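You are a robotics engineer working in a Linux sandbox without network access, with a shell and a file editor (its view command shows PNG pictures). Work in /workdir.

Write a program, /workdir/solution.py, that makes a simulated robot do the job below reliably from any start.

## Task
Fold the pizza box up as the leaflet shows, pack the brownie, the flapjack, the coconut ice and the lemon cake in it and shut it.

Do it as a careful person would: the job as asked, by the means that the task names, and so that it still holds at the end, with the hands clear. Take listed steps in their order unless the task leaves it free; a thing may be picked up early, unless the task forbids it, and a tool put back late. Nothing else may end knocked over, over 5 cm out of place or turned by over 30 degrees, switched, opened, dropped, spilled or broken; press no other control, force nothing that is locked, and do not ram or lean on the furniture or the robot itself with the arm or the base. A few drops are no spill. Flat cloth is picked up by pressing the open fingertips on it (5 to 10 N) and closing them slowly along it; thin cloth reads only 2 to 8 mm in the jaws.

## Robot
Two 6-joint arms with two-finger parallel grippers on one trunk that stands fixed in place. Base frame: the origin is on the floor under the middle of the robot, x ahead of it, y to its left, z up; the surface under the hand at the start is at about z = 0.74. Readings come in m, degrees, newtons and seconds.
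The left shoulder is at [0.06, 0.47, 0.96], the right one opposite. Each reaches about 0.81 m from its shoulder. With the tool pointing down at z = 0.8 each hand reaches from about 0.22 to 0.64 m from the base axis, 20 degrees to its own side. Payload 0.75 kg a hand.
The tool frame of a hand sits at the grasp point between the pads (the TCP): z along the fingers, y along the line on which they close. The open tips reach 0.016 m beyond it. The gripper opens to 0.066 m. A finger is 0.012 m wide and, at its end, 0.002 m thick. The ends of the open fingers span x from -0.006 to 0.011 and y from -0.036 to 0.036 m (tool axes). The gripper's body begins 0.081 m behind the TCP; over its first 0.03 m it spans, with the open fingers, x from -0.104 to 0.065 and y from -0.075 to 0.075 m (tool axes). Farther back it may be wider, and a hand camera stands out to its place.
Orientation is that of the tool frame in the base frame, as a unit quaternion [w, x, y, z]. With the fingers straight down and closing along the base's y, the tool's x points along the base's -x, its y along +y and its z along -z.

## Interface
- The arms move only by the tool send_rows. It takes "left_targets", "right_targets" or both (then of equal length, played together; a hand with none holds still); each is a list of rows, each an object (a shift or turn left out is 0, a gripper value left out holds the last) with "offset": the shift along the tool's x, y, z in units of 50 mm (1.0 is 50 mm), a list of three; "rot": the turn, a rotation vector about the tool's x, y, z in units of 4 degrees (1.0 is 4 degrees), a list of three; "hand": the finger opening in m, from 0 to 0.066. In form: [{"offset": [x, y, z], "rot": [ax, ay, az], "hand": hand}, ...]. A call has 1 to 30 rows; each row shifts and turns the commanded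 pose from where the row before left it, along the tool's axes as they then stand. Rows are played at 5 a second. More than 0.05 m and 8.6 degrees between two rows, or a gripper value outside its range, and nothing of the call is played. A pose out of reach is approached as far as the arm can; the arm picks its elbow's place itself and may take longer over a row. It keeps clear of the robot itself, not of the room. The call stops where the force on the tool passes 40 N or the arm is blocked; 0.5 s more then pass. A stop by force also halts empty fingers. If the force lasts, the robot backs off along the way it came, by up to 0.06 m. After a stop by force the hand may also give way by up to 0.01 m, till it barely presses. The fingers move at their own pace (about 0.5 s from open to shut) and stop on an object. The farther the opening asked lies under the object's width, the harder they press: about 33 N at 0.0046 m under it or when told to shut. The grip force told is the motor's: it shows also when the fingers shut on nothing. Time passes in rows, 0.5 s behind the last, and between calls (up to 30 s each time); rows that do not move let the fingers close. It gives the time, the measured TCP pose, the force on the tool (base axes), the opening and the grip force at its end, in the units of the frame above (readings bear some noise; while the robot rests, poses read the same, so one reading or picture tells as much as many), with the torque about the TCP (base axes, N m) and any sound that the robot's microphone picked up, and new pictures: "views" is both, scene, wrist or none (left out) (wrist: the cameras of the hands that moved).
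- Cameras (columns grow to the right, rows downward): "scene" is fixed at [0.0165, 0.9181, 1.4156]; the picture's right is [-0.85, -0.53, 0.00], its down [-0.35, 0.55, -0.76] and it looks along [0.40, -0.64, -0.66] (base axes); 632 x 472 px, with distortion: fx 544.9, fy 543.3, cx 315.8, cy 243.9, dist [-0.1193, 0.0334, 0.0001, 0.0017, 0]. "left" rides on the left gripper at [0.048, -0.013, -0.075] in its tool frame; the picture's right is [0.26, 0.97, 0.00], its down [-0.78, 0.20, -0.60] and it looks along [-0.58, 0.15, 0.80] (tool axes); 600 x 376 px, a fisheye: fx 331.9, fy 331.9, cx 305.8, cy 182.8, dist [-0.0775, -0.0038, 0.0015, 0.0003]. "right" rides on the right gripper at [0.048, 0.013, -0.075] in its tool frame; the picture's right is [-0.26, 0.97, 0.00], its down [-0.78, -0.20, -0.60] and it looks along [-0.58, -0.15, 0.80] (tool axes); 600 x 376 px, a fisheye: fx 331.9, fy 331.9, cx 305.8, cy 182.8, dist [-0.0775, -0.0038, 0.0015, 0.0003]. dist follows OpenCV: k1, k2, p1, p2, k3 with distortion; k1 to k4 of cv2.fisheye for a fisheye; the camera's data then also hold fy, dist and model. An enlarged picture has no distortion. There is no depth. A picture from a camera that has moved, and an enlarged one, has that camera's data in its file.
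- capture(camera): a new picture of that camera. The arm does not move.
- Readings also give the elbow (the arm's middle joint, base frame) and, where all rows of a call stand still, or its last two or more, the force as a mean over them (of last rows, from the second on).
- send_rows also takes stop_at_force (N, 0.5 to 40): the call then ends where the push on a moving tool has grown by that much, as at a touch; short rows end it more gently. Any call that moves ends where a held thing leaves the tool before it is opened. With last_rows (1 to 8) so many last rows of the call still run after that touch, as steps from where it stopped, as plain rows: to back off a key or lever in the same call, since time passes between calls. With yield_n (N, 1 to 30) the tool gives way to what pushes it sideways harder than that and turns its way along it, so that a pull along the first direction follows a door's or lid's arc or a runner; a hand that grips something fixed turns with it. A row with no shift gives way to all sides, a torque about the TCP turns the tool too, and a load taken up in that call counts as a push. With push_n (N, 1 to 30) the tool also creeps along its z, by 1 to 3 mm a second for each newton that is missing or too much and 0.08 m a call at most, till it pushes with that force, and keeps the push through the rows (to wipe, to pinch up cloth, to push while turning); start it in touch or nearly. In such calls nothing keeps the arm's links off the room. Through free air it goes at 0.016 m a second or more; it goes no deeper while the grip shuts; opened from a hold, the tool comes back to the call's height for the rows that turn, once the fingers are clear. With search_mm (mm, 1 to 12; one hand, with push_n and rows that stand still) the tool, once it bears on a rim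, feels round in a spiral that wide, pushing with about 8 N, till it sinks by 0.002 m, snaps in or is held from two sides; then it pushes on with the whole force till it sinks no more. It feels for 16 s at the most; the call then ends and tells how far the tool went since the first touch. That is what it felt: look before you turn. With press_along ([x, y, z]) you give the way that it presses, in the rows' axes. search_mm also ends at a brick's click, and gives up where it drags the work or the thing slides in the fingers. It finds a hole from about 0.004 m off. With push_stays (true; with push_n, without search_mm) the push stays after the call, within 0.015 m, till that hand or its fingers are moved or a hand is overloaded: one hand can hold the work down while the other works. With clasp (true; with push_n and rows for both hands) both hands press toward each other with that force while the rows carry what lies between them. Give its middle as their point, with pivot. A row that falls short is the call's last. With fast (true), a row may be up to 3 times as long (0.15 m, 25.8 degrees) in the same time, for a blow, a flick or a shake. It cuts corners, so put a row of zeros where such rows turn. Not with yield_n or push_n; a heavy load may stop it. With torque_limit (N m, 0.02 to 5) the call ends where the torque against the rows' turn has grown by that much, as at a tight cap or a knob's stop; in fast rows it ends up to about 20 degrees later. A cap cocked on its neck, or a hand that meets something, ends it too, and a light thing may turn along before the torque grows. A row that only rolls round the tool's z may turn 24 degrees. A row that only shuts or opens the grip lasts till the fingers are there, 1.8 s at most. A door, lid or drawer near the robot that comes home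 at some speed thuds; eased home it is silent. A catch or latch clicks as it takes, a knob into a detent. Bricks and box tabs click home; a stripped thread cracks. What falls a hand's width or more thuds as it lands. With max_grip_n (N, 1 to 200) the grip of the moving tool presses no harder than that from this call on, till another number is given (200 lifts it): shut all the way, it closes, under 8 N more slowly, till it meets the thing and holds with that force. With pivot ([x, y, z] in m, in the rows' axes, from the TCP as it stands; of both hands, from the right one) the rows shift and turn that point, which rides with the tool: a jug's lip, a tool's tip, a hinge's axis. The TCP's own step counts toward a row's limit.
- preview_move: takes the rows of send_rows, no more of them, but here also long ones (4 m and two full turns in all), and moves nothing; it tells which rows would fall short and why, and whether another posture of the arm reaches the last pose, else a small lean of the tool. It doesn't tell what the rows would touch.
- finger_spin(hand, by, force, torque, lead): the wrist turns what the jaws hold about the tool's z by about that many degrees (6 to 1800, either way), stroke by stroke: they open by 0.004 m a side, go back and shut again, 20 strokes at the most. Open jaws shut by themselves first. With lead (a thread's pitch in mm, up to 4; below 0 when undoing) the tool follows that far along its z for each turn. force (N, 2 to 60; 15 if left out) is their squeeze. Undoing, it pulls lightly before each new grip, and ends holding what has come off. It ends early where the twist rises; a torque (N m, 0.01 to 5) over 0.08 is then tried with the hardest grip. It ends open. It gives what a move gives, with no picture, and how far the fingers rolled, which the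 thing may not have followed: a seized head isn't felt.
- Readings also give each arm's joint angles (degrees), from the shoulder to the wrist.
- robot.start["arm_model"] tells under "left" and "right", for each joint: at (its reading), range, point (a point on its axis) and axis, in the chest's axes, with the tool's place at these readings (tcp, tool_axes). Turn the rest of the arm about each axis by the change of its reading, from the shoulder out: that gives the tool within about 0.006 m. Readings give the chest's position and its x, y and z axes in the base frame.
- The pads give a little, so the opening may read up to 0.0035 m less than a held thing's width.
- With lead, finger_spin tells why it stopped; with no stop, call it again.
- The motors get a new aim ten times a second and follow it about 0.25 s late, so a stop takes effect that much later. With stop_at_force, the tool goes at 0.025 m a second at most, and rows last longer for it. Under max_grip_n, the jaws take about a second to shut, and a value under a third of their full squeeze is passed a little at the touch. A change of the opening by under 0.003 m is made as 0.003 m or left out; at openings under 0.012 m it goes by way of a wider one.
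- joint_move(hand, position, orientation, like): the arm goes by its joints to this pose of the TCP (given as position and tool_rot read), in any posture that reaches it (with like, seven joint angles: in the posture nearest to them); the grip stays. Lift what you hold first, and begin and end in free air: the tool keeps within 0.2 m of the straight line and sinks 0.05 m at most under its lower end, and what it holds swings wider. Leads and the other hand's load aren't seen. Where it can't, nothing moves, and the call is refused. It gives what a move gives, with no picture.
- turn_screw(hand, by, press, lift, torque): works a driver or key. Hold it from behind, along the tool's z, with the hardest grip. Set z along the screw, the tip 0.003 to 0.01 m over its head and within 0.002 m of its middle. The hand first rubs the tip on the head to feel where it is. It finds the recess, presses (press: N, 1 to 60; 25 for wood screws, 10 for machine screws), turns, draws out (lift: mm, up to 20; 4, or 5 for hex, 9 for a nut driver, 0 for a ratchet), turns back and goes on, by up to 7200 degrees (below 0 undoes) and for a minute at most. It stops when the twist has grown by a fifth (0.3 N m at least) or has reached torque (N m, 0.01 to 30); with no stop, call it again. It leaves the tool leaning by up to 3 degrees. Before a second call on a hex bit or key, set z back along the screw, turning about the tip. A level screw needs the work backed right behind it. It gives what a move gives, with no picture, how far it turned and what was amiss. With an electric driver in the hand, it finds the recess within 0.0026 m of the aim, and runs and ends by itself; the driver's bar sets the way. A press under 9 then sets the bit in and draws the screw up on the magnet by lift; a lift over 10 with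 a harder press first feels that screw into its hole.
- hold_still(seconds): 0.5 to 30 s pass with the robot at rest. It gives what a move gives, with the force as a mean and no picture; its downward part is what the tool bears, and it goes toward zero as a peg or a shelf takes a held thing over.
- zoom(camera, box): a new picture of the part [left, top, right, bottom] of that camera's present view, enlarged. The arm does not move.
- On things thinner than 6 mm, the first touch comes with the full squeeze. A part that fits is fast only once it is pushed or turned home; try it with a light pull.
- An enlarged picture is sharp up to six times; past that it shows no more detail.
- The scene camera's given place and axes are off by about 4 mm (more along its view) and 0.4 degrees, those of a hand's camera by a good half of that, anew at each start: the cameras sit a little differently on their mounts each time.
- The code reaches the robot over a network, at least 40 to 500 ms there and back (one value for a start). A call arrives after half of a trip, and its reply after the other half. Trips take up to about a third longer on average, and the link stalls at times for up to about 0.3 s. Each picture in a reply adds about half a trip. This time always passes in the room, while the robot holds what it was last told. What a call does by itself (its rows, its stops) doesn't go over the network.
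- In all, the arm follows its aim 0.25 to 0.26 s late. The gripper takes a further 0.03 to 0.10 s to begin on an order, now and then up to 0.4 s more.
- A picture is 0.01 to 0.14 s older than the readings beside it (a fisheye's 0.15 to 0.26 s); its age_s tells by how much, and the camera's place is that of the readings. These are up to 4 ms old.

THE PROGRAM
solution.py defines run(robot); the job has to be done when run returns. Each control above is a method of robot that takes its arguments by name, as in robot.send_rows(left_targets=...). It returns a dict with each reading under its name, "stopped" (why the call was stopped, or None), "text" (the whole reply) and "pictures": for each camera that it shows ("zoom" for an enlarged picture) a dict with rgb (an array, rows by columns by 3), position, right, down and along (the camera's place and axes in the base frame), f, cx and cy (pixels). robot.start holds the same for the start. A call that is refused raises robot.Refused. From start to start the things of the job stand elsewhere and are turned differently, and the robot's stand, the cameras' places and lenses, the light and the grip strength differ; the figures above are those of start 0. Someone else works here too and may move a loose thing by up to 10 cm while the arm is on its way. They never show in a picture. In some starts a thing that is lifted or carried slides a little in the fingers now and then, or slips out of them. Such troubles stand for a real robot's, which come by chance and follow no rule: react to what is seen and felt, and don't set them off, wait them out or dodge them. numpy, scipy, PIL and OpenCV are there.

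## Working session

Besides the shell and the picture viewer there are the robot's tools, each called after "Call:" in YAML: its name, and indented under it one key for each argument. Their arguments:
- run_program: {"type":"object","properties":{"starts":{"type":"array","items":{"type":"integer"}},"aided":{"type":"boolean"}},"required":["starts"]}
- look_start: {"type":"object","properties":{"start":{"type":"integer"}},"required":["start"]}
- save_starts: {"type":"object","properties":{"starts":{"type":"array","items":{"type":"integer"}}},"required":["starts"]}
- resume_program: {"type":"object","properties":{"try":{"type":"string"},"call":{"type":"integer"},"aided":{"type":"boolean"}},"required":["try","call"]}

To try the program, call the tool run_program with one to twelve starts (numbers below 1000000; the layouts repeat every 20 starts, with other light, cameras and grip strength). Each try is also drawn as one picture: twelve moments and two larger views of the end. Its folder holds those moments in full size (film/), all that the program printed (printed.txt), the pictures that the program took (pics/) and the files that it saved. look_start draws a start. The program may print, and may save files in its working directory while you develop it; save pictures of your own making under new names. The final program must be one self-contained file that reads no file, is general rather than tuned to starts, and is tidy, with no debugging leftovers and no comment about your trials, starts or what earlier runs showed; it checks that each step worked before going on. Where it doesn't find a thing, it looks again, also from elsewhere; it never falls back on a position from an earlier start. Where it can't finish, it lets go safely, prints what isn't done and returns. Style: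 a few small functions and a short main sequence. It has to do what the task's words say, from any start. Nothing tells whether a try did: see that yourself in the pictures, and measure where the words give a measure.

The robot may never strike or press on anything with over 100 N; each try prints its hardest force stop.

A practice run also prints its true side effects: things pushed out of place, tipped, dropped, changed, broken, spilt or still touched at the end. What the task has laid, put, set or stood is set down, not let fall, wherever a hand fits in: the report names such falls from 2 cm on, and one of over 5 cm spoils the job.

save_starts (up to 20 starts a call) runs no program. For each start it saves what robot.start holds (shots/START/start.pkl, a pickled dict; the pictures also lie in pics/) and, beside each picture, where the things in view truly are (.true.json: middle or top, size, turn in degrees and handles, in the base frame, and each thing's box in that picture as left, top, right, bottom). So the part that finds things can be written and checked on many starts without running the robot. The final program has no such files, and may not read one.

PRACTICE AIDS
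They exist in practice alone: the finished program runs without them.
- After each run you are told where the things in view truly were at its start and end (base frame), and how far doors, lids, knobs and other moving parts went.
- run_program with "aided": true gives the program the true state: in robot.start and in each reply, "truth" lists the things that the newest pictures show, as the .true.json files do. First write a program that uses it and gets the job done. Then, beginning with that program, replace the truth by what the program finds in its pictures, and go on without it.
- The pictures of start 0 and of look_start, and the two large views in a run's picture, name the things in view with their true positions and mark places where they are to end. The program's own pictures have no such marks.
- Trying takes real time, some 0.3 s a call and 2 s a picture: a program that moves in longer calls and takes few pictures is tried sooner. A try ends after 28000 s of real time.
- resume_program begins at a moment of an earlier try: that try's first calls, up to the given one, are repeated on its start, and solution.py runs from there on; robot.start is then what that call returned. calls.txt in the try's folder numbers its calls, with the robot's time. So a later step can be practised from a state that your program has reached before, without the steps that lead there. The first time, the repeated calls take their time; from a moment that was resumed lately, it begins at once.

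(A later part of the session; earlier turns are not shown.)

Call:
run_program:
  starts: [10,17,2,5,8,16,19,0,1,9,12,3]
  aided: true

```text
start 10: the program ran to its end; ended at 2080 s after 1396 calls; force stops 5, the hardest at 44 N; side effects: pz plate was pushed out of place; picture: runs/067_start10/film.png
truly, at the start (base frame, m): pizza box middle [0.377, 0.117, 0.741], turned 21.0 degrees; brownie middle [0.372, -0.147, 0.759], turned 108.0 degrees; pizza box inside top [0.376, 0.118, 0.743], turned 21.0 degrees; flapjack middle [0.4, -0.228, 0.759], turned 110.0 degrees; coconut ice middle [0.467, -0.115, 0.759], turned 112.0 degrees; lemon cake middle [0.495, -0.197, 0.759], turned 109.0 degrees; pizza box right side middle [0.482, 0.157, 0.741], turned to 0.0 degrees (shut 90.0, open 0.0); pizza box back wall middle [0.335, 0.226, 0.741], turned to -0.0 degrees (shut 90.0, open 0.0); pizza box right back ear middle [0.439, 0.266, 0.741], turned to 0.0 degrees (shut 90.0, open 0.0); pizza box left side middle [0.273, 0.076, 0.741], turned to 0.0 degrees (shut 90.0, open 0.0); pizza box front wall middle [0.42, 0.007, 0.741], turned to -0.0 degrees (shut 90.0, open 0.0); square cake slab middle [0.434, -0.172, 0.744], turned 108.0 degrees; pizza box left back ear middle [0.23, 0.185, 0.741], turned to 0.0 degrees (shut 90.0, open 0.0); pizza box right front ear middle [0.524, 0.048, 0.741], turned to -0.0 degrees (shut 90.0, open 0.0); pizza box wall top middle [0.43, -0.02, 0.741], turned to -0.0 degrees (shut 90.0, open 0.0); pizza box left front ear middle [0.315, -0.034, 0.741], turned to -0.0 degrees (shut 90.0, open 0.0)
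truly, at the end (base frame, m): pizza box middle [0.308, 0.03, 0.741], turned 13.0 degrees; brownie middle [0.333, 0.072, 0.754], turned 103.0 degrees; pizza box inside top [0.307, 0.032, 0.743], turned 13.0 degrees; flapjack middle [0.271, 0.049, 0.754], turned 104.0 degrees; coconut ice middle [0.349, 0.014, 0.754], turned 103.0 degrees; lemon cake middle [0.287, -0.019, 0.754], turned 103.0 degrees; pizza box lid flap middle [0.261, 0.24, 0.92], turned to 63.9 degrees (shut 90.0, open 0.0); pizza box right lid wing middle [0.354, 0.214, 0.84], turned to 81.1 degrees (shut 90.0, open 0.0); pizza box lid middle [0.267, 0.21, 0.828], turned to 47.9 degrees (shut 90.0, open 0.0); pizza box left lid wing middle [0.189, 0.176, 0.841], turned to 85.0 degrees (shut 90.0, open 0.0); square cake slab middle [0.47, -0.235, 0.744], turned 115.0 degrees; feeding bottle middle [0.44, -0.68, 0.793], turned -90.0 degrees; pizza box left front ear middle [0.271, -0.069, 0.768], turned to 89.9 degrees (shut 90.0, open 0.0); pizza box wall top middle [0.327, -0.056, 0.793], turned to 76.9 degrees (shut 90.0, open 0.0); pizza box left back ear middle [0.232, 0.1, 0.768], turned to 97.2 degrees (shut 90.0, open 0.0); pizza box front wall middle [0.328, -0.059, 0.767], turned to 89.6 degrees (shut 90.0, open 0.0)
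truly, parts that move: pizza box right side turns from 90 (shut) to 0 (open) degrees: 0 at the start, 0 to 130.1 on the way, 88.4 at the end; pizza box back wall turns from 90 (shut) to 0 (open) degrees: -0 at the start, -1.3 to 90.9 on the way, 12.4 at the end; pizza box right back ear turns from 90 (shut) to 0 (open) degrees: 0 at the start, -3.7 to 164.2 on the way, 98.4 at the end; pizza box left side turns from 90 (shut) to 0 (open) degrees: 0 at the start, 0 to 134.6 on the way, 88.4 at the end; pizza box front wall turns from 90 (shut) to 0 (open) degrees: -0 at the start, -3 to 92.4 on the way, 89.6 at the end; pizza box left back ear turns from 90 (shut) to 0 (open) degrees: 0 at the start, -0.7 to 162.2 on the way, 97.2 at the end; pizza box right front ear turns from 90 (shut) to 0 (open) degrees: -0 at the start, -2.8 to 142.2 on the way, 89.9 at the end; pizza box wall top turns from 90 (shut) to 0 (open) degrees: -0 at the start, -0.3 to 79.7 on the way, 76.9 at the end

start 17: the program ran to its end; ended at 1638 s after 993 calls; force stops 2, the hardest at 40 N; side effects: none; picture: runs/067_start17/film.png
truly, at the start (base frame, m): pizza box middle [0.356, 0.141, 0.741], turned 31.0 degrees; brownie middle [0.446, -0.279, 0.759], turned -128.0 degrees; pizza box inside top [0.355, 0.142, 0.743], turned 31.0 degrees; flapjack middle [0.499, -0.211, 0.759], turned -127.0 degrees; coconut ice middle [0.367, -0.218, 0.759], turned -125.0 degrees; lemon cake middle [0.42, -0.15, 0.759], turned -128.0 degrees; pizza box front wall middle [0.416, 0.04, 0.741], turned to -0.0 degrees (shut 90.0, open 0.0); pizza box left side middle [0.259, 0.083, 0.741], turned to 0.0 degrees (shut 90.0, open 0.0); pizza box left front ear middle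 [0.32, -0.018, 0.741], turned to -0.0 degrees (shut 90.0, open 0.0); pizza box wall top middle [0.43, 0.015, 0.741], turned to -0.0 degrees (shut 90.0, open 0.0); pizza box inner wall middle [0.445, -0.009, 0.741], turned to -0.0 degrees (shut 90.0, open 0.0); pizza box right side middle [0.452, 0.198, 0.741], turned to 0.0 degrees (shut 90.0, open 0.0); square cake slab middle [0.433, -0.214, 0.744], turned -128.0 degrees; pizza box right front ear middle [0.512, 0.097, 0.741], turned to -0.0 degrees (shut 90.0, open 0.0); pizza box back wall middle [0.296, 0.241, 0.741], turned to -0.0 degrees (shut 90.0, open 0.0); pizza box left back ear middle [0.2, 0.183, 0.741], turned to 0.0 degrees (shut 90.0, open 0.0)
truly, at the end (base frame, m): pizza box middle [0.437, 0.097, 0.742], turned 14.0 degrees; brownie middle [0.446, -0.279, 0.759], turned -128.0 degrees; pizza box inside top [0.437, 0.099, 0.743], turned 14.0 degrees; flapjack middle [0.499, -0.211, 0.759], turned -127.0 degrees; coconut ice middle [0.367, -0.218, 0.759], turned -125.0 degrees; lemon cake middle [0.42, -0.15, 0.759], turned -128.0 degrees; pizza box lid flap middle [0.36, 0.414, 0.76], turned to 61.6 degrees (shut 90.0, open 0.0); pizza box left lid wing middle [0.302, 0.304, 0.761], turned to 89.5 degrees (shut 90.0, open 0.0); pizza box lid middle [0.383, 0.32, 0.741], turned to 0.0 degrees (shut 90.0, open 0.0); pizza box right lid wing middle [0.462, 0.343, 0.761], turned to 88.5 degrees (shut 90.0, open 0.0); square cake slab middle [0.433, -0.214, 0.744], turned -128.0 degrees; pizza box left back ear middle [0.354, 0.165, 0.772], turned to 96.0 degrees (shut 90.0, open 0.0); feeding bottle middle [0.44, -0.68, 0.793], turned -90.0 degrees; pizza box back wall middle [0.409, 0.211, 0.742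], turned to -0.0 degrees (shut 90.0, open 0.0); pizza box right back ear middle [0.477, 0.195, 0.771], turned to 96.5 degrees (shut 90.0, open 0.0); pizza box left side middle [0.348, 0.075, 0.767], turned to 77.8 degrees (shut 90.0, open 0.0)
truly, parts that move: pizza box front wall turns from 90 (shut) to 0 (open) degrees: -0 at the start, -1.5 to 94.3 on the way, 52.4 at the end; pizza box left side turns from 90 (shut) to 0 (open) degrees: 0 at the start, 0 to 132.6 on the way, 77.8 at the end; pizza box left front ear turns from 90 (shut) to 0 (open) degrees: -0 at the start, -3.4 to 141.5 on the way, 80.3 at the end; pizza box wall top turns from 90 (shut) to 0 (open) degrees: -0 at the start, -0.4 to 13.5 on the way, 1.3 at the end; pizza box inner wall turns from 90 (shut) to 0 (open) degrees: -0 at the start, -0.7 to 144.8 on the way, 81.1 at the end; pizza box right side turns from 90 (shut) to 0 (open) degrees: 0 at the start, 0 to 136.6 on the way, 81.1 at the end; pizza box right front ear turns from 90 (shut) to 0 (open) degrees: -0 at the start, -7.8 to 141.3 on the way, 80.7 at the end; pizza box back wall turns from 90 (shut) to 0 (open) degrees: -0 at the start, -1.3 to 0.4 on the way, -0 at the end

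start 2: the program ran to its end; ended at 1564 s after 923 calls; force stops 1, the hardest at 40 N; side effects: none; picture: runs/067_start2/film.png
truly, at the start (base frame, m): pizza box middle [0.401, 0.159, 0.742], turned -8.0 degrees; brownie middle [0.351, -0.092, 0.759], turned 58.0 degrees; pizza box inside top [0.401, 0.161, 0.743], turned -8.0 degrees; flapjack middle [0.306, -0.165, 0.759], turned 60.0 degrees; coconut ice middle [0.436, -0.144, 0.759], turned 62.0 degrees; lemon cake middle [0.391, -0.218, 0.759], turned 59.0 degrees; square cake slab middle [0.371, -0.155, 0.744], turned 59.0 degrees; pizza box inner wall middle [0.378, -0.014, 0.742], turned to 0.0 degrees (shut 90.0, open 0.0); pizza box left front ear middle [0.274, 0.058, 0.742], turned to 0.0 degrees (shut 90.0, open 0.0); pizza box wall top middle [0.382, 0.015, 0.742], turned to -0.0 degrees (shut 90.0, open 0.0); pizza box left side middle [0.29, 0.174, 0.742], turned to -0.0 degrees (shut 90.0, open 0.0); pizza box front wall middle [0.386, 0.043, 0.742], turned to -0.0 degrees (shut 90.0, open 0.0); pizza box right front ear middle [0.497, 0.028, 0.742], turned to 0.0 degrees (shut 90.0, open 0.0); pizza box left back ear middle [0.306, 0.29, 0.742], turned to 0.0 degrees (shut 90.0, open 0.0); pizza box back wall middle [0.417, 0.276, 0.742], turned to 0.0 degrees (shut 90.0, open 0.0); pizza box right side middle [0.512, 0.145, 0.742], turned to 0.0 degrees (shut 90.0, open 0.0)
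truly, at the end (base frame, m): pizza box middle [0.438, 0.133, 0.742], turned 14.0 degrees; brownie middle [0.35, -0.093, 0.759], turned 58.0 degrees; pizza box inside top [0.438, 0.135, 0.743], turned 14.0 degrees; flapjack middle [0.306, -0.167, 0.759], turned 60.0 degrees; coconut ice middle [0.436, -0.145, 0.759], turned 62.0 degrees; lemon cake middle [0.391, -0.219, 0.759], turned 59.0 degrees; pizza box left lid wing middle [0.3, 0.339, 0.761], turned to 85.5 degrees (shut 90.0, open 0.0); pizza box lid flap middle [0.359, 0.449, 0.76], turned to 60.9 degrees (shut 90.0, open 0.0); pizza box lid middle [0.382, 0.356, 0.741], turned to 0.1 degrees (shut 90.0, open 0.0); pizza box right lid wing middle [0.463, 0.38, 0.761], turned to 83.8 degrees (shut 90.0, open 0.0); pizza box left back ear middle [0.356, 0.201, 0.772], turned to 95.9 degrees (shut 90.0, open 0.0); square cake slab middle [0.371, -0.156, 0.744], turned 59.0 degrees; pizza box back wall middle [0.409, 0.247, 0.742], turned to -0.1 degrees (shut 90.0, open 0.0); feeding bottle middle [0.44, -0.68, 0.793], turned -90.0 degrees; pizza box right back ear middle [0.477, 0.231, 0.77], turned to 96.7 degrees (shut 90.0, open 0.0); pizza box left side middle [0.35, 0.111, 0.767], turned to 79.8 degrees (shut 90.0, open 0.0)
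truly, parts that move: pizza box inner wall turns from 90 (shut) to 0 (open) degrees: 0 at the start, 0 to 145.5 on the way, 81.2 at the end; pizza box left front ear turns from 90 (shut) to 0 (open) degrees: 0 at the start, -4.6 to 142.6 on the way, 81.1 at the end; pizza box wall top turns from 90 (shut) to 0 (open) degrees: -0 at the start, -0.2 to 13.8 on the way, 1.5 at the end; pizza box left side turns from 90 (shut) to 0 (open) degrees: -0 at the start, -0 to 134.8 on the way, 79.8 at the end; pizza box front wall turns from 90 (shut) to 0 (open) degrees: -0 at the start, -2 to 91.5 on the way, 50.2 at the end; pizza box right front ear turns from 90 (shut) to 0 (open) degrees: 0 at the start, -9.1 to 140.7 on the way, 81.3 at the end; pizza box left back ear turns from 90 (shut) to 0 (open) degrees: 0 at the start, -1 to 162.4 on the way, 95.9 at the end; pizza box back wall turns from 90 (shut) to 0 (open) degrees: 0 at the start, -9 to 0.4 on the way, -0.1 at the end

start 5: the program ran to its end; ended at 1578 s after 1047 calls; force stops 4, the hardest at 40 N; side effects: none; picture: runs/067_start5/film.png
truly, at the start (base frame, m): pizza box middle [0.361, 0.29, 0.741], turned -7.0 degrees; brownie middle [0.432, -0.156, 0.759], turned -169.0 degrees; pizza box inside top [0.362, 0.291, 0.743], turned -7.0 degrees; flapjack middle [0.516, -0.14, 0.759], turned -168.0 degrees; coconut ice middle [0.412, -0.058, 0.759], turned -165.0 degrees; lemon cake middle [0.497, -0.041, 0.759], turned -169.0 degrees; pizza box wall top middle [0.344, 0.145, 0.741], turned to -0.0 degrees (shut 90.0, open 0.0); pizza box front wall middle [0.348, 0.173, 0.741], turned to -0.0 degrees (shut 90.0, open 0.0); pizza box inner wall middle [0.341,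 0.116, 0.741], turned to 0.0 degrees (shut 90.0, open 0.0); square cake slab middle [0.464, -0.099, 0.744], turned -169.0 degrees; pizza box left front ear middle [0.236, 0.186, 0.741], turned to -0.0 degrees (shut 90.0, open 0.0); pizza box right front ear middle [0.459, 0.16, 0.741], turned to -0.0 degrees (shut 90.0, open 0.0); pizza box left side middle [0.25, 0.303, 0.741], turned to 0.0 degrees (shut 90.0, open 0.0); pizza box right side middle [0.473, 0.276, 0.741], turned to 0.0 degrees (shut 90.0, open 0.0); pizza box back wall middle [0.375, 0.406, 0.741], turned to -0.0 degrees (shut 90.0, open 0.0); pizza box left back ear middle [0.264, 0.419, 0.741], turned to 0.0 degrees (shut 90.0, open 0.0)
truly, at the end (base frame, m): pizza box middle [0.448, 0.127, 0.742], turned 17.0 degrees; brownie middle [0.431, -0.159, 0.759], turned -170.0 degrees; pizza box inside top [0.447, 0.129, 0.743], turned 17.0 degrees; flapjack middle [0.516, -0.143, 0.759], turned -168.0 degrees; coconut ice middle [0.413, -0.061, 0.759], turned -166.0 degrees; lemon cake middle [0.497, -0.045, 0.759], turned -169.0 degrees; pizza box lid flap middle [0.353, 0.441, 0.759], turned to 55.0 degrees (shut 90.0, open 0.0); pizza box left lid wing middle [0.302, 0.326, 0.761], turned to 90.7 degrees (shut 90.0, open 0.0); pizza box lid middle [0.381, 0.347, 0.741], turned to 0.0 degrees (shut 90.0, open 0.0); feeding bottle middle [0.49, -0.58, 0.793], turned -90.0 degrees; pizza box right lid wing middle [0.461, 0.374, 0.761], turned to 84.4 degrees (shut 90.0, open 0.0); pizza box left back ear middle [0.363, 0.19, 0.771], turned to 96.6 degrees (shut 90.0, open 0.0); pizza box back wall middle [0.414, 0.239, 0.742], turned to -0.0 degrees (shut 90.0, open 0.0); feeding bottle middle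 [0.49, -0.67, 0.793], turned -110.0 degrees; pizza box right back ear middle [0.482, 0.226, 0.771], turned to 96.5 degrees (shut 90.0, open 0.0); pizza box left side middle [0.361, 0.101, 0.767], turned to 80.8 degrees (shut 90.0, open 0.0)
truly, parts that move: pizza box wall top turns from 90 (shut) to 0 (open) degrees: -0 at the start, -0.5 to 13.3 on the way, 1.4 at the end; pizza box front wall turns from 90 (shut) to 0 (open) degrees: -0 at the start, -1.9 to 90.8 on the way, 49.9 at the end; pizza box inner wall turns from 90 (shut) to 0 (open) degrees: 0 at the start, -0.4 to 155.5 on the way, 93.4 at the end; pizza box left front ear turns from 90 (shut) to 0 (open) degrees: -0 at the start, -4.4 to 140.9 on the way, 79.8 at the end; pizza box right front ear turns from 90 (shut) to 0 (open) degrees: -0 at the start, -11 to 140 on the way, 81 at the end; pizza box left side turns from 90 (shut) to 0 (open) degrees: 0 at the start, 0 to 136 on the way, 80.8 at the end; pizza box right side turns from 90 (shut) to 0 (open) degrees: 0 at the start, 0 to 139.8 on the way, 82 at the end; pizza box back wall turns from 90 (shut) to 0 (open) degrees: -0 at the start, -1 to 1 on the way, -0 at the end

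start 8: the program ran to its end; ended at 1520 s after 1010 calls; force stops 3, the hardest at 40 N; side effects: none; picture: runs/067_start8/film.png
truly, at the start (base frame, m): pizza box middle [0.421, 0.142, 0.741], turned 13.0 degrees; brownie middle [0.452, -0.242, 0.759], turned 157.0 degrees; pizza box inside top [0.421, 0.144, 0.743], turned 13.0 degrees; flapjack middle [0.531, -0.275, 0.759], turned 158.0 degrees; coconut ice middle [0.49, -0.15, 0.759], turned 161.0 degrees; lemon cake middle [0.57, -0.183, 0.759], turned 157.0 degrees; square cake slab middle [0.511, -0.212, 0.744], turned 157.0 degrees; pizza box left side middle [0.312, 0.116, 0.741], turned to 0.0 degrees (shut 90.0, open 0.0); pizza box left back ear middle [0.286, 0.23, 0.741], turned to 0.0 degrees (shut 90.0, open 0.0); pizza box inner wall middle [0.461, -0.028, 0.741], turned to 0.0 degrees (shut 90.0, open 0.0); pizza box left front ear middle [0.339, 0.002, 0.741], turned to -0.0 degrees (shut 90.0, open 0.0); pizza box back wall middle [0.395, 0.256, 0.741], turned to -0.0 degrees (shut 90.0, open 0.0); pizza box wall top middle [0.454, 0.0, 0.741], turned to -0.0 degrees (shut 90.0, open 0.0); pizza box front wall middle [0.448, 0.028, 0.741], turned to -0.0 degrees (shut 90.0, open 0.0); pizza box right side middle [0.531, 0.167, 0.741], turned to 0.0 degrees (shut 90.0, open 0.0); pizza box left lid wing middle [0.269, 0.345, 0.741], turned to 0.0 degrees (shut 90.0, open 0.0)
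truly, at the end (base frame, m): pizza box middle [0.45, 0.136, 0.742], turned 0.0 degrees; brownie middle [0.452, -0.242, 0.759], turned 157.0 degrees; pizza box inside top [0.45, 0.138, 0.743], turned 0.0 degrees; flapjack middle [0.531, -0.275, 0.759], turned 158.0 degrees; coconut ice middle [0.49, -0.15, 0.759], turned 161.0 degrees; lemon cake middle [0.57, -0.183, 0.759], turned 157.0 degrees; pizza box left lid wing middle [0.37, 0.369, 0.761], turned to 89.5 degrees (shut 90.0, open 0.0); pizza box lid flap middle [0.453, 0.463, 0.759], turned to 57.0 degrees (shut 90.0, open 0.0); pizza box lid middle [0.452, 0.365, 0.741], turned to 0.0 degrees (shut 90.0, open 0.0); pizza box left back ear middle [0.389, 0.221, 0.771], turned to 96.3 degrees (shut 90.0, open 0.0); pizza box back wall middle [0.451, 0.253, 0.742], turned to -0.0 degrees (shut 90.0, open 0.0); pizza box right lid wing middle [0.536, 0.368, 0.761], turned to 84.8 degrees (shut 90.0, open 0.0); square cake slab middle [0.511, -0.212, 0.744], turned 157.0 degrees; pizza box left side middle [0.36, 0.137, 0.767], turned to 82.1 degrees (shut 90.0, open 0.0); pizza box right back ear middle [0.514, 0.22, 0.771], turned to 96.4 degrees (shut 90.0, open 0.0)
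truly, parts that move: pizza box left side turns from 90 (shut) to 0 (open) degrees: 0 at the start, 0 to 135.7 on the way, 82.1 at the end; pizza box left back ear turns from 90 (shut) to 0 (open) degrees: 0 at the start, -4.3 to 163.2 on the way, 96.3 at the end; pizza box inner wall turns from 90 (shut) to 0 (open) degrees: 0 at the start, -0.1 to 145.8 on the way, 82.6 at the end; pizza box left front ear turns from 90 (shut) to 0 (open) degrees: -0 at the start, -6 to 142.4 on the way, 81 at the end; pizza box back wall turns from 90 (shut) to 0 (open) degrees: -0 at the start, -0.9 to 1.8 on the way, -0 at the end; pizza box wall top turns from 90 (shut) to 0 (open) degrees: -0 at the start, -0.5 to 13.7 on the way, 1.2 at the end; pizza box front wall turns from 90 (shut) to 0 (open) degrees: -0 at the start, -1.8 to 92.3 on the way, 51.5 at the end; pizza box right side turns from 90 (shut) to 0 (open) degrees: 0 at the start, 0 to 135.8 on the way, 80.3 at the end

start 16: the program ran to its end; ended at 1636 s after 1042 calls; force stops 2, the hardest at 40 N; side effects: none; picture: runs/067_start16/film.png
truly, at the start (base frame, m): pizza box middle [0.255, 0.065, 0.741], turned -6.0 degrees; brownie middle [0.355, -0.319, 0.759], turned -131.0 degrees; pizza box inside top [0.255, 0.067, 0.743], turned -6.0 degrees; flapjack middle [0.411, -0.254, 0.759], turned -130.0 degrees; coconut ice middle [0.279, -0.254, 0.759], turned -127.0 degrees; lemon cake middle [0.336, -0.188, 0.759], turned -131.0 degrees; pizza box right side middle [0.366, 0.053, 0.741], turned to 0.0 degrees (shut 90.0, open 0.0); pizza box right front ear middle [0.354, -0.063, 0.741], turned to -0.0 degrees (shut 90.0, open 0.0); pizza box front wall middle [0.242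, -0.051, 0.741], turned to -0.0 degrees (shut 90.0, open 0.0); pizza box right back ear middle [0.379, 0.169, 0.741], turned to 0.0 degrees (shut 90.0, open 0.0); pizza box wall top middle [0.239, -0.08, 0.741], turned to -0.0 degrees (shut 90.0, open 0.0); pizza box inner wall middle [0.236, -0.108, 0.741], turned to 0.0 degrees (shut 90.0, open 0.0); pizza box back wall middle [0.267, 0.182, 0.741], turned to -0.0 degrees (shut 90.0, open 0.0); pizza box left side middle [0.143, 0.078, 0.741], turned to -0.0 degrees (shut 90.0, open 0.0); square cake slab middle [0.345, -0.254, 0.744], turned -131.0 degrees; pizza box left back ear middle [0.156, 0.194, 0.741], turned to 0.0 degrees (shut 90.0, open 0.0)
truly, at the end (base frame, m): pizza box middle [0.432, 0.016, 0.742], turned 9.0 degrees; brownie middle [0.358, -0.321, 0.759], turned -134.0 degrees; pizza box inside top [0.431, 0.018, 0.743], turned 9.0 degrees; flapjack middle [0.416, -0.258, 0.759], turned -132.0 degrees; coconut ice middle [0.285, -0.253, 0.759], turned -130.0 degrees; lemon cake middle [0.343, -0.19, 0.759], turned -133.0 degrees; square cake slab middle [0.351, -0.256, 0.744], turned -133.0 degrees; pizza box lid flap middle [0.381, 0.339, 0.76], turned to 60.1 degrees (shut 90.0, open 0.0); pizza box left lid wing middle [0.314, 0.234, 0.761], turned to 89.0 degrees (shut 90.0, open 0.0); pizza box lid middle [0.396, 0.243, 0.741], turned to 0.0 degrees (shut 90.0, open 0.0); pizza box right lid wing middle [0.476, 0.259, 0.761], turned to 90.9 degrees (shut 90.0, open 0.0); pizza box inner wall middle [0.454, -0.125, 0.783], turned to 82.7 degrees (shut 90.0, open 0.0); pizza box left front ear middle [0.384, -0.085, 0.772], turned to 80.0 degrees (shut 90.0, open 0.0); pizza box wall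 top middle [0.454, -0.126, 0.757], turned to -0.9 degrees (shut 90.0, open 0.0); feeding bottle middle [0.44, -0.73, 0.793], turned -90.0 degrees; leaflet middle [0.607, 0.266, 0.873], turned -85.0 degrees
truly, parts that move: pizza box right side turns from 90 (shut) to 0 (open) degrees: 0 at the start, 0 to 138.1 on the way, 81.5 at the end; pizza box right front ear turns from 90 (shut) to 0 (open) degrees: -0 at the start, -8.1 to 141.6 on the way, 79.7 at the end; pizza box front wall turns from 90 (shut) to 0 (open) degrees: -0 at the start, -2.2 to 91.4 on the way, 15.5 at the end; pizza box right back ear turns from 90 (shut) to 0 (open) degrees: 0 at the start, -8 to 163.5 on the way, 96.8 at the end; pizza box wall top turns from 90 (shut) to 0 (open) degrees: -0 at the start, -1.2 to 13.8 on the way, -0.9 at the end; pizza box inner wall turns from 90 (shut) to 0 (open) degrees: 0 at the start, -0.4 to 155.4 on the way, 82.7 at the end; pizza box back wall turns from 90 (shut) to 0 (open) degrees: -0 at the start, -0.6 to 0.9 on the way, -0 at the end; pizza box left side turns from 90 (shut) to 0 (open) degrees: -0 at the start, -0 to 134 on the way, 79.6 at the end

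start 19: the program ran to its end; ended at 1566 s after 924 calls; force stops 3, the hardest at 42 N; side effects: none; picture: runs/067_start19/film.png
truly, at the start (base frame, m): pizza box middle [0.308, 0.185, 0.741], turned 0.0 degrees; brownie middle [0.427, -0.08, 0.759], turned 60.0 degrees; pizza box inside top [0.308, 0.187, 0.743], turned 0.0 degrees; flapjack middle [0.385, -0.155, 0.759], turned 62.0 degrees; coconut ice middle [0.514, -0.129, 0.759], turned 64.0 degrees; lemon cake middle [0.472, -0.204, 0.759], turned 61.0 degrees; pizza box front wall middle [0.308, 0.068, 0.741], turned to -0.0 degrees (shut 90.0, open 0.0); pizza box wall top middle [0.308, 0.039, 0.741], turned to -0.0 degrees (shut 90.0, open 0.0); pizza box right front ear middle [0.42, 0.068, 0.741], turned to -0.0 degrees (shut 90.0, open 0.0); pizza box inner wall middle [0.308, 0.01, 0.741], turned to 0.0 degrees (shut 90.0, open 0.0); pizza box right side middle [0.42, 0.185, 0.741], turned to 0.0 degrees (shut 90.0, open 0.0); pizza box left front ear middle [0.196, 0.067, 0.741], turned to -0.0 degrees (shut 90.0, open 0.0); pizza box left side middle [0.196, 0.185, 0.741], turned to 0.0 degrees (shut 90.0, open 0.0); pizza box back wall middle [0.308, 0.302, 0.741], turned to -0.0 degrees (shut 90.0, open 0.0); pizza box right back ear middle [0.42, 0.302, 0.741], turned to 0.0 degrees (shut 90.0, open 0.0); pizza box left back ear middle [0.196, 0.302, 0.741], turned to 0.0 degrees (shut 90.0, open 0.0)
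truly, at the end (base frame, m): pizza box middle [0.429, 0.141, 0.742], turned 3.0 degrees; brownie middle [0.427, -0.08, 0.759], turned 60.0 degrees; pizza box inside top [0.429, 0.143, 0.743], turned 3.0 degrees; flapjack middle [0.385, -0.155, 0.759], turned 62.0 degrees; coconut ice middle [0.514, -0.129, 0.759], turned 64.0 degrees; lemon cake middle [0.472, -0.204, 0.759], turned 61.0 degrees; pizza box left lid wing middle [0.334, 0.369, 0.761], turned to 87.0 degrees (shut 90.0, open 0.0); pizza box lid flap middle [0.412, 0.466, 0.76], turned to 62.9 degrees (shut 90.0, open 0.0); pizza box lid middle [0.417, 0.37, 0.741], turned to 0.0 degrees (shut 90.0, open 0.0); pizza box left back ear middle [0.363, 0.223, 0.771], turned to 96.3 degrees (shut 90.0, open 0.0); pizza box right lid wing middle [0.498, 0.378, 0.761], turned to 90.8 degrees (shut 90.0, open 0.0); pizza box back wall middle [0.423, 0.259, 0.742], turned to -0.0 degrees (shut 90.0, open 0.0); feeding bottle middle [0.44, -0.68, 0.793], turned -90.0 degrees; pizza box right back ear middle [0.487, 0.23, 0.771], turned to 96.8 degrees (shut 90.0, open 0.0); pizza box left side middle [0.339, 0.137, 0.767], turned to 82.3 degrees (shut 90.0, open 0.0); square cake slab middle [0.45, -0.142, 0.744], turned 61.0 degrees
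truly, parts that move: pizza box front wall turns from 90 (shut) to 0 (open) degrees: -0 at the start, -2.1 to 94.7 on the way, 51 at the end; pizza box wall top turns from 90 (shut) to 0 (open) degrees: -0 at the start, -0.2 to 13.6 on the way, 1.2 at the end; pizza box right front ear turns from 90 (shut) to 0 (open) degrees: -0 at the start, -4 to 140.2 on the way, 80.1 at the end; pizza box inner wall turns from 90 (shut) to 0 (open) degrees: 0 at the start, 0 to 141.6 on the way, 79.8 at the end; pizza box right side turns from 90 (shut) to 0 (open) degrees: 0 at the start, 0 to 137.2 on the way, 80.6 at the end; pizza box left front ear turns from 90 (shut) to 0 (open) degrees: -0 at the start, -7.9 to 142.1 on the way, 81.4 at the end; pizza box left side turns from 90 (shut) to 0 (open) degrees: 0 at the start, 0 to 138.4 on the way, 82.3 at the end; pizza box back wall turns from 90 (shut) to 0 (open) degrees: -0 at the start, -1.1 to 1.6 on the way, -0 at the end

start 0: the program ran to its end; ended at 1494 s after 973 calls; force stops 1, the hardest at 40 N; side effects: none; picture: runs/067_start0/film.png
truly, at the start (base frame, m): pizza box middle [0.404, 0.283, 0.741], turned -12.0 degrees; brownie middle [0.478, -0.174, 0.759], turned -91.0 degrees; pizza box inside top [0.404, 0.285, 0.743], turned -12.0 degrees; flapjack middle [0.479, -0.088, 0.759], turned -89.0 degrees; coconut ice middle [0.378, -0.174, 0.759], turned -87.0 degrees; lemon cake middle [0.379, -0.088, 0.759], turned -90.0 degrees; square cake slab middle [0.428, -0.131, 0.744], turned -90.0 degrees; pizza box inner wall middle [0.368, 0.112, 0.741], turned to 0.0 degrees (shut 90.0, open 0.0); pizza box front wall middle [0.38, 0.168, 0.741], turned to -0.0 degrees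 (shut 90.0, open 0.0); pizza box wall top middle [0.374, 0.14, 0.741], turned to -0.0 degrees (shut 90.0, open 0.0); pizza box left front ear middle [0.27, 0.191, 0.741], turned to -0.0 degrees (shut 90.0, open 0.0); pizza box left side middle [0.294, 0.306, 0.741], turned to 0.0 degrees (shut 90.0, open 0.0); pizza box right front ear middle [0.49, 0.146, 0.741], turned to -0.0 degrees (shut 90.0, open 0.0); pizza box right side middle [0.514, 0.261, 0.741], turned to 0.0 degrees (shut 90.0, open 0.0); pizza box back wall middle [0.428, 0.398, 0.741], turned to -0.0 degrees (shut 90.0, open 0.0); pizza box left back ear middle [0.318, 0.42, 0.741], turned to 0.0 degrees (shut 90.0, open 0.0)
truly, at the end (base frame, m): pizza box middle [0.44, 0.105, 0.742], turned 14.0 degrees; brownie middle [0.478, -0.174, 0.759], turned -91.0 degrees; pizza box inside top [0.439, 0.106, 0.743], turned 14.0 degrees; flapjack middle [0.479, -0.088, 0.759], turned -89.0 degrees; coconut ice middle [0.378, -0.174, 0.759], turned -87.0 degrees; lemon cake middle [0.379, -0.088, 0.759], turned -90.0 degrees; pizza box lid flap middle [0.36, 0.421, 0.76], turned to 59.0 degrees (shut 90.0, open 0.0); pizza box left lid wing middle [0.301, 0.31, 0.761], turned to 83.8 degrees (shut 90.0, open 0.0); pizza box lid middle [0.384, 0.327, 0.741], turned to 0.0 degrees (shut 90.0, open 0.0); pizza box right lid wing middle [0.462, 0.35, 0.761], turned to 90.8 degrees (shut 90.0, open 0.0); feeding bottle middle [0.49, -0.63, 0.793], turned -90.0 degrees; pizza box left back ear middle [0.361, 0.173, 0.768], turned to 96.5 degrees (shut 90.0, open 0.0); pizza box back wall middle [0.411, 0.218, 0.742], turned to -0.0 degrees (shut 90.0, open 0.0); pizza box right back ear middle [0.479, 0.202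, 0.771], turned to 97.7 degrees (shut 90.0, open 0.0); square cake slab middle [0.428, -0.131, 0.744], turned -90.0 degrees; feeding bottle middle [0.49, -0.72, 0.793], turned -110.0 degrees
truly, parts that move: pizza box inner wall turns from 90 (shut) to 0 (open) degrees: 0 at the start, -0.5 to 146.6 on the way, 81.6 at the end; pizza box front wall turns from 90 (shut) to 0 (open) degrees: -0 at the start, -1.7 to 93.7 on the way, 44.4 at the end; pizza box wall top turns from 90 (shut) to 0 (open) degrees: -0 at the start, -1.5 to 13.8 on the way, 1.3 at the end; pizza box left front ear turns from 90 (shut) to 0 (open) degrees: -0 at the start, -29.8 to 141 on the way, 84.1 at the end; pizza box left side turns from 90 (shut) to 0 (open) degrees: 0 at the start, 0 to 147.2 on the way, 87 at the end; pizza box right front ear turns from 90 (shut) to 0 (open) degrees: -0 at the start, -7 to 140.6 on the way, 80.2 at the end; pizza box right side turns from 90 (shut) to 0 (open) degrees: 0 at the start, 0 to 138 on the way, 82 at the end; pizza box back wall turns from 90 (shut) to 0 (open) degrees: -0 at the start, -7.2 to 0.4 on the way, -0 at the end

start 1: the program ran to its end; ended at 1828 s after 905 calls; force stops 2, the hardest at 41 N; side effects: none; picture: runs/067_start1/film.png
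truly, at the start (base frame, m): pizza box middle [0.352, 0.281, 0.741], turned -17.0 degrees; brownie middle [0.522, -0.01, 0.759], turned 0.0 degrees; pizza box inside top [0.353, 0.283, 0.743], turned -17.0 degrees; flapjack middle [0.436, -0.011, 0.759], turned 2.0 degrees; coconut ice middle [0.523, -0.11, 0.759], turned 4.0 degrees; lemon cake middle [0.437, -0.111, 0.759], turned 1.0 degrees; square cake slab middle [0.48, -0.061, 0.744], turned 1.0 degrees; pizza box right back ear middle [0.493, 0.361, 0.741], turned to 0.0 degrees (shut 90.0, open 0.0); pizza box back wall middle [0.386, 0.393, 0.741], turned to -0.0 degrees (shut 90.0, open 0.0); pizza box right side middle [0.46, 0.249, 0.741], turned to 0.0 degrees (shut 90.0, open 0.0); leaflet middle [0.671, 0.273, 0.873], turned -89.0 degrees; pizza box right lid wing middle [0.517, 0.475, 0.741], turned to 0.0 degrees (shut 90.0, open 0.0); pizza box inner wall middle [0.302, 0.114, 0.741], turned to 0.0 degrees (shut 90.0, open 0.0); pizza box lid middle [0.418, 0.501, 0.741], turned to 0.0 degrees (shut 90.0, open 0.0); pizza box wall top middle [0.31, 0.141, 0.741], turned to -0.0 degrees (shut 90.0, open 0.0); pizza box right front ear middle [0.426, 0.136, 0.741], turned to -0.0 degrees (shut 90.0, open 0.0)
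truly, at the end (base frame, m): pizza box middle [0.435, 0.146, 0.742], turned 15.0 degrees; brownie middle [0.519, -0.014, 0.759], turned 2.0 degrees; pizza box inside top [0.434, 0.147, 0.743], turned 15.0 degrees; flapjack middle [0.433, -0.018, 0.759], turned 4.0 degrees; coconut ice middle [0.524, -0.113, 0.759], turned 6.0 degrees; lemon cake middle [0.438, -0.117, 0.759], turned 3.0 degrees; pizza box left lid wing middle [0.295, 0.349, 0.761], turned to 89.2 degrees (shut 90.0, open 0.0); pizza box lid flap middle [0.349, 0.462, 0.759], turned to 54.4 degrees (shut 90.0, open 0.0); feeding bottle middle [0.44, -0.58, 0.793], turned -90.0 degrees; pizza box lid middle [0.375, 0.367, 0.741], turned to 0.0 degrees (shut 90.0, open 0.0); pizza box right lid wing middle [0.456, 0.392, 0.761], turned to 82.0 degrees (shut 90.0, open 0.0); pizza box left back ear middle [0.353, 0.212, 0.77], turned to 95.9 degrees (shut 90.0, open 0.0); pizza box back wall middle [0.404, 0.259, 0.742], turned to -0.0 degrees (shut 90.0, open 0.0); feeding bottle middle [0.44, -0.67, 0.793], turned -110.0 degrees; pizza box right back ear middle [0.471, 0.244, 0.77], turned to 96.3 degrees (shut 90.0, open 0.0); pizza box left side middle [0.348, 0.122, 0.767], turned to 82.9 degrees (shut 90.0, open 0.0)
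truly, parts that move: pizza box right back ear turns from 90 (shut) to 0 (open) degrees: 0 at the start, -13.3 to 163.1 on the way, 96.3 at the end; pizza box back wall turns from 90 (shut) to 0 (open) degrees: -0 at the start, -0.8 to 1.1 on the way, -0 at the end; pizza box right side turns from 90 (shut) to 0 (open) degrees: 0 at the start, 0 to 141 on the way, 83.7 at the end; pizza box right lid wing turns from 90 (shut) to 0 (open) degrees: 0 at the start, 0 to 148 on the way, 82 at the end; pizza box inner wall turns from 90 (shut) to 0 (open) degrees: 0 at the start, -0.1 to 155.2 on the way, 93.5 at the end; pizza box lid turns from 90 (shut) to 0 (open) degrees: 0 at the start, -0.1 to 0.2 on the way, 0 at the end; pizza box wall top turns from 90 (shut) to 0 (open) degrees: -0 at the start, -1.2 to 14 on the way, 1.5 at the end; pizza box right front ear turns from 90 (shut) to 0 (open) degrees: -0 at the start, -13.3 to 140.3 on the way, 83 at the end

start 9: the program ran to its end; ended at 1335 s after 755 calls; force stops 1, the hardest at 40 N; side effects: none; picture: runs/067_start9/film.png
truly, at the start (base frame, m): pizza box middle [0.35, 0.13, 0.741], turned -1.0 degrees; brownie middle [0.331, -0.233, 0.759], turned 129.0 degrees; pizza box inside top [0.35, 0.132, 0.743], turned -1.0 degrees; flapjack middle [0.385, -0.299, 0.759], turned 130.0 degrees; coconut ice middle [0.408, -0.169, 0.759], turned 133.0 degrees; lemon cake middle [0.463, -0.236, 0.759], turned 130.0 degrees; pizza box front wall middle [0.347, 0.013, 0.741], turned to -0.0 degrees (shut 90.0, open 0.0); pizza box wall top middle [0.346, -0.016, 0.741], turned to -0.0 degrees (shut 90.0, open 0.0); pizza box inner wall middle [0.346, -0.045, 0.741], turned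 to 0.0 degrees (shut 90.0, open 0.0); pizza box left side middle [0.238, 0.133, 0.741], turned to 0.0 degrees (shut 90.0, open 0.0); pizza box left front ear middle [0.235, 0.015, 0.741], turned to -0.0 degrees (shut 90.0, open 0.0); pizza box right side middle [0.462, 0.127, 0.741], turned to 0.0 degrees (shut 90.0, open 0.0); pizza box right front ear middle [0.459, 0.01, 0.741], turned to -0.0 degrees (shut 90.0, open 0.0); square cake slab middle [0.397, -0.234, 0.744], turned 129.0 degrees; pizza box back wall middle [0.352, 0.247, 0.741], turned to -0.0 degrees (shut 90.0, open 0.0); pizza box left back ear middle [0.24, 0.249, 0.741], turned to 0.0 degrees (shut 90.0, open 0.0)
truly, at the end (base frame, m): pizza box middle [0.303, 0.271, 0.741], turned 40.0 degrees; brownie middle [0.331, -0.233, 0.759], turned 129.0 degrees; pizza box inside top [0.301, 0.272, 0.743], turned 40.0 degrees; flapjack middle [0.385, -0.299, 0.759], turned 130.0 degrees; coconut ice middle [0.408, -0.169, 0.759], turned 133.0 degrees; lemon cake middle [0.463, -0.236, 0.759], turned 130.0 degrees; pizza box right back ear middle [0.295, 0.376, 0.771], turned to 96.6 degrees (shut 90.0, open 0.0); pizza box right side middle [0.372, 0.329, 0.767], turned to 82.1 degrees (shut 90.0, open 0.0); pizza box left back ear middle [0.201, 0.297, 0.77], turned to 96.8 degrees (shut 90.0, open 0.0); pizza box back wall middle [0.227, 0.361, 0.741], turned to -0.0 degrees (shut 90.0, open 0.0); pizza box right lid wing middle [0.231, 0.515, 0.742], turned to 0.1 degrees (shut 90.0, open 0.0); square cake slab middle [0.397, -0.234, 0.744], turned 129.0 degrees; pizza box lid middle [0.155, 0.447, 0.741], turned to -0.0 degrees (shut 90.0, open 0.0); pizza box left side middle [0.234, 0.214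, 0.767], turned to 83.3 degrees (shut 90.0, open 0.0); pizza box right front ear middle [0.41, 0.239, 0.771], turned to 79.8 degrees (shut 90.0, open 0.0); pizza box left front ear middle [0.316, 0.161, 0.77], turned to 80.4 degrees (shut 90.0, open 0.0)
truly, parts that move: pizza box front wall turns from 90 (shut) to 0 (open) degrees: -0 at the start, -0.8 to 90.5 on the way, 14.6 at the end; pizza box wall top turns from 90 (shut) to 0 (open) degrees: -0 at the start, -3.5 to 15 on the way, -0.3 at the end; pizza box inner wall turns from 90 (shut) to 0 (open) degrees: 0 at the start, -0.2 to 155.1 on the way, 91.1 at the end; pizza box left side turns from 90 (shut) to 0 (open) degrees: 0 at the start, 0 to 139.3 on the way, 83.3 at the end; pizza box left front ear turns from 90 (shut) to 0 (open) degrees: -0 at the start, -9.7 to 141.5 on the way, 80.4 at the end; pizza box right side turns from 90 (shut) to 0 (open) degrees: 0 at the start, 0 to 137.7 on the way, 82.1 at the end; pizza box right front ear turns from 90 (shut) to 0 (open) degrees: -0 at the start, -6.4 to 139.9 on the way, 79.8 at the end; pizza box back wall turns from 90 (shut) to 0 (open) degrees: -0 at the start, -5.4 to 2 on the way, -0 at the end

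start 12: the program ran to its end; ended at 1623 s after 928 calls; force stops 1, the hardest at 40 N; side effects: none; picture: runs/067_start12/film.png
truly, at the start (base frame, m): pizza box middle [0.294, 0.282, 0.741], turned 30.0 degrees; brownie middle [0.269, -0.095, 0.759], turned 129.0 degrees; pizza box inside top [0.293, 0.284, 0.743], turned 30.0 degrees; flapjack middle [0.324, -0.161, 0.759], turned 131.0 degrees; coconut ice middle [0.346, -0.031, 0.759], turned 133.0 degrees; lemon cake middle [0.401, -0.097, 0.759], turned 130.0 degrees; square cake slab middle [0.335, -0.096, 0.744], turned 130.0 degrees; pizza box right front ear middle [0.45, 0.237, 0.741], turned to -0.0 degrees (shut 90.0, open 0.0); pizza box front wall middle [0.353, 0.181, 0.741], turned to -0.0 degrees (shut 90.0, open 0.0); pizza box right side middle [0.391, 0.338, 0.741], turned to -0.0 degrees (shut 90.0, open 0.0); pizza box wall top middle [0.367, 0.156, 0.741], turned to -0.0 degrees (shut 90.0, open 0.0); pizza box inner wall middle [0.382, 0.131, 0.741], turned to -0.0 degrees (shut 90.0, open 0.0); pizza box left front ear middle [0.256, 0.124, 0.741], turned to -0.0 degrees (shut 90.0, open 0.0); pizza box left side middle [0.197, 0.226, 0.741], turned to 0.0 degrees (shut 90.0, open 0.0); pizza box right back ear middle [0.332, 0.439, 0.741], turned to 0.0 degrees (shut 90.0, open 0.0); pizza box back wall middle [0.235, 0.383, 0.741], turned to -0.0 degrees (shut 90.0, open 0.0)
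truly, at the end (base frame, m): pizza box middle [0.481, 0.155, 0.742], turned 19.0 degrees; brownie middle [0.269, -0.095, 0.759], turned 129.0 degrees; pizza box inside top [0.481, 0.157, 0.743], turned 19.0 degrees; flapjack middle [0.324, -0.161, 0.759], turned 131.0 degrees; coconut ice middle [0.346, -0.031, 0.759], turned 133.0 degrees; lemon cake middle [0.401, -0.097, 0.759], turned 130.0 degrees; pizza box left lid wing middle [0.327, 0.348, 0.761], turned to 85.7 degrees (shut 90.0, open 0.0); pizza box lid flap middle [0.375, 0.462, 0.76], turned to 63.1 degrees (shut 90.0, open 0.0); feeding bottle middle [0.44, -0.58, 0.793], turned -90.0 degrees; pizza box lid middle [0.407, 0.372, 0.741], turned to 0.0 degrees (shut 90.0, open 0.0); pizza box right lid wing middle [0.483, 0.402, 0.761], turned to 90.2 degrees (shut 90.0, open 0.0); pizza box left back ear middle [0.393, 0.215, 0.772], turned to 96.0 degrees (shut 90.0, open 0.0); feeding bottle middle [0.44, -0.67, 0.793], turned -110.0 degrees; pizza box back wall middle [0.443, 0.266, 0.742], turned to -0.0 degrees (shut 90.0, open 0.0); pizza box right back ear middle [0.512, 0.256, 0.771], turned to 96.3 degrees (shut 90.0, open 0.0); square cake slab middle [0.335, -0.096, 0.744], turned 130.0 degrees
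truly, parts that move: pizza box right front ear turns from 90 (shut) to 0 (open) degrees: -0 at the start, -7.8 to 140.7 on the way, 80.9 at the end; pizza box front wall turns from 90 (shut) to 0 (open) degrees: -0 at the start, -1.6 to 91.7 on the way, 50.9 at the end; pizza box right side turns from 90 (shut) to 0 (open) degrees: -0 at the start, -0 to 137.9 on the way, 81.4 at the end; pizza box wall top turns from 90 (shut) to 0 (open) degrees: -0 at the start, -0.3 to 13.4 on the way, 1.3 at the end; pizza box inner wall turns from 90 (shut) to 0 (open) degrees: -0 at the start, -0.3 to 144.9 on the way, 81.9 at the end; pizza box left front ear turns from 90 (shut) to 0 (open) degrees: -0 at the start, -6.6 to 142 on the way, 81.2 at the end; pizza box left side turns from 90 (shut) to 0 (open) degrees: 0 at the start, 0 to 132 on the way, 78 at the end; pizza box right back ear turns from 90 (shut) to 0 (open) degrees: 0 at the start, -7.8 to 163.5 on the way, 96.3 at the end

start 3: the program ran to its end; ended at 1616 s after 937 calls; force stops 1, the hardest at 40 N; side effects: none; picture: runs/067_start3/film.png
truly, at the start (base frame, m): pizza box middle [0.483, 0.297, 0.741], turned 21.0 degrees; brownie middle [0.426, -0.058, 0.759], turned 72.0 degrees; pizza box inside top [0.482, 0.298, 0.743], turned 21.0 degrees; flapjack middle [0.399, -0.14, 0.759], turned 73.0 degrees; coconut ice middle [0.521, -0.089, 0.759], turned 76.0 degrees; lemon cake middle [0.495, -0.171, 0.759], turned 72.0 degrees; square cake slab middle [0.46, -0.115, 0.744], turned 72.0 degrees; pizza box left front ear middle [0.419, 0.148, 0.741], turned to -0.0 degrees (shut 90.0, open 0.0); pizza box left side middle [0.378, 0.258, 0.741], turned to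 0.0 degrees (shut 90.0, open 0.0); pizza box front wall middle [0.524, 0.187, 0.741], turned to -0.0 degrees (shut 90.0, open 0.0); pizza box wall top middle [0.534, 0.16, 0.741], turned to -0.0 degrees (shut 90.0, open 0.0); pizza box inner wall middle [0.544, 0.133, 0.741], turned to 0.0 degrees (shut 90.0, open 0.0); pizza box left back ear middle [0.337, 0.367, 0.741], turned to 0.0 degrees (shut 90.0, open 0.0); pizza box back wall middle [0.442, 0.407, 0.741], turned to -0.0 degrees (shut 90.0, open 0.0); pizza box right front ear middle [0.629, 0.226, 0.741], turned to -0.0 degrees (shut 90.0, open 0.0)
truly, at the end (base frame, m): pizza box middle [0.46, 0.131, 0.741], turned 15.0 degrees; brownie middle [0.426, -0.058, 0.759], turned 72.0 degrees; pizza box inside top [0.46, 0.133, 0.743], turned 15.0 degrees; flapjack middle [0.399, -0.14, 0.759], turned 73.0 degrees; coconut ice middle [0.521, -0.089, 0.759], turned 76.0 degrees; lemon cake middle [0.495, -0.171, 0.759], turned 72.0 degrees; pizza box left lid wing middle [0.322, 0.335, 0.761], turned to 90.2 degrees (shut 90.0, open 0.0); pizza box lid flap middle [0.377, 0.447, 0.759], turned to 56.7 degrees (shut 90.0, open 0.0); pizza box lid middle [0.402, 0.353, 0.741], turned to -0.0 degrees (shut 90.0, open 0.0); pizza box right lid wing middle [0.481, 0.377, 0.761], turned to 87.7 degrees (shut 90.0, open 0.0); pizza box left back ear middle [0.377, 0.197, 0.772], turned to 96.5 degrees (shut 90.0, open 0.0); pizza box back wall middle [0.43, 0.245, 0.741], turned to -0.0 degrees (shut 90.0, open 0.0); feeding bottle middle [0.54, -0.58, 0.793], turned -90.0 degrees; pizza box right back ear middle [0.498, 0.229, 0.771], turned to 96.5 degrees (shut 90.0, open 0.0); pizza box left side middle [0.372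, 0.108, 0.767], turned to 79.2 degrees (shut 90.0, open 0.0); feeding bottle middle [0.54, -0.67, 0.793], turned -110.0 degrees
truly, parts that move: pizza box left front ear turns from 90 (shut) to 0 (open) degrees: -0 at the start, -2.3 to 142.1 on the way, 80.8 at the end; pizza box left side turns from 90 (shut) to 0 (open) degrees: 0 at the start, 0 to 133.8 on the way, 79.2 at the end; pizza box front wall turns from 90 (shut) to 0 (open) degrees: -0 at the start, -1.8 to 82.5 on the way, 44.8 at the end; pizza box wall top turns from 90 (shut) to 0 (open) degrees: -0 at the start, -0.3 to 20.6 on the way, 8.9 at the end; pizza box inner wall turns from 90 (shut) to 0 (open) degrees: 0 at the start, -0.3 to 154.7 on the way, 92.9 at the end; pizza box left back ear turns from 90 (shut) to 0 (open) degrees: 0 at the start, -1.6 to 163.3 on the way, 96.5 at the end; pizza box back wall turns from 90 (shut) to 0 (open) degrees: -0 at the start, -8.8 to 1.6 on the way, -0 at the end; pizza box right front ear turns from 90 (shut) to 0 (open) degrees: -0 at the start, -8 to 141.5 on the way, 80.6 at the end
```

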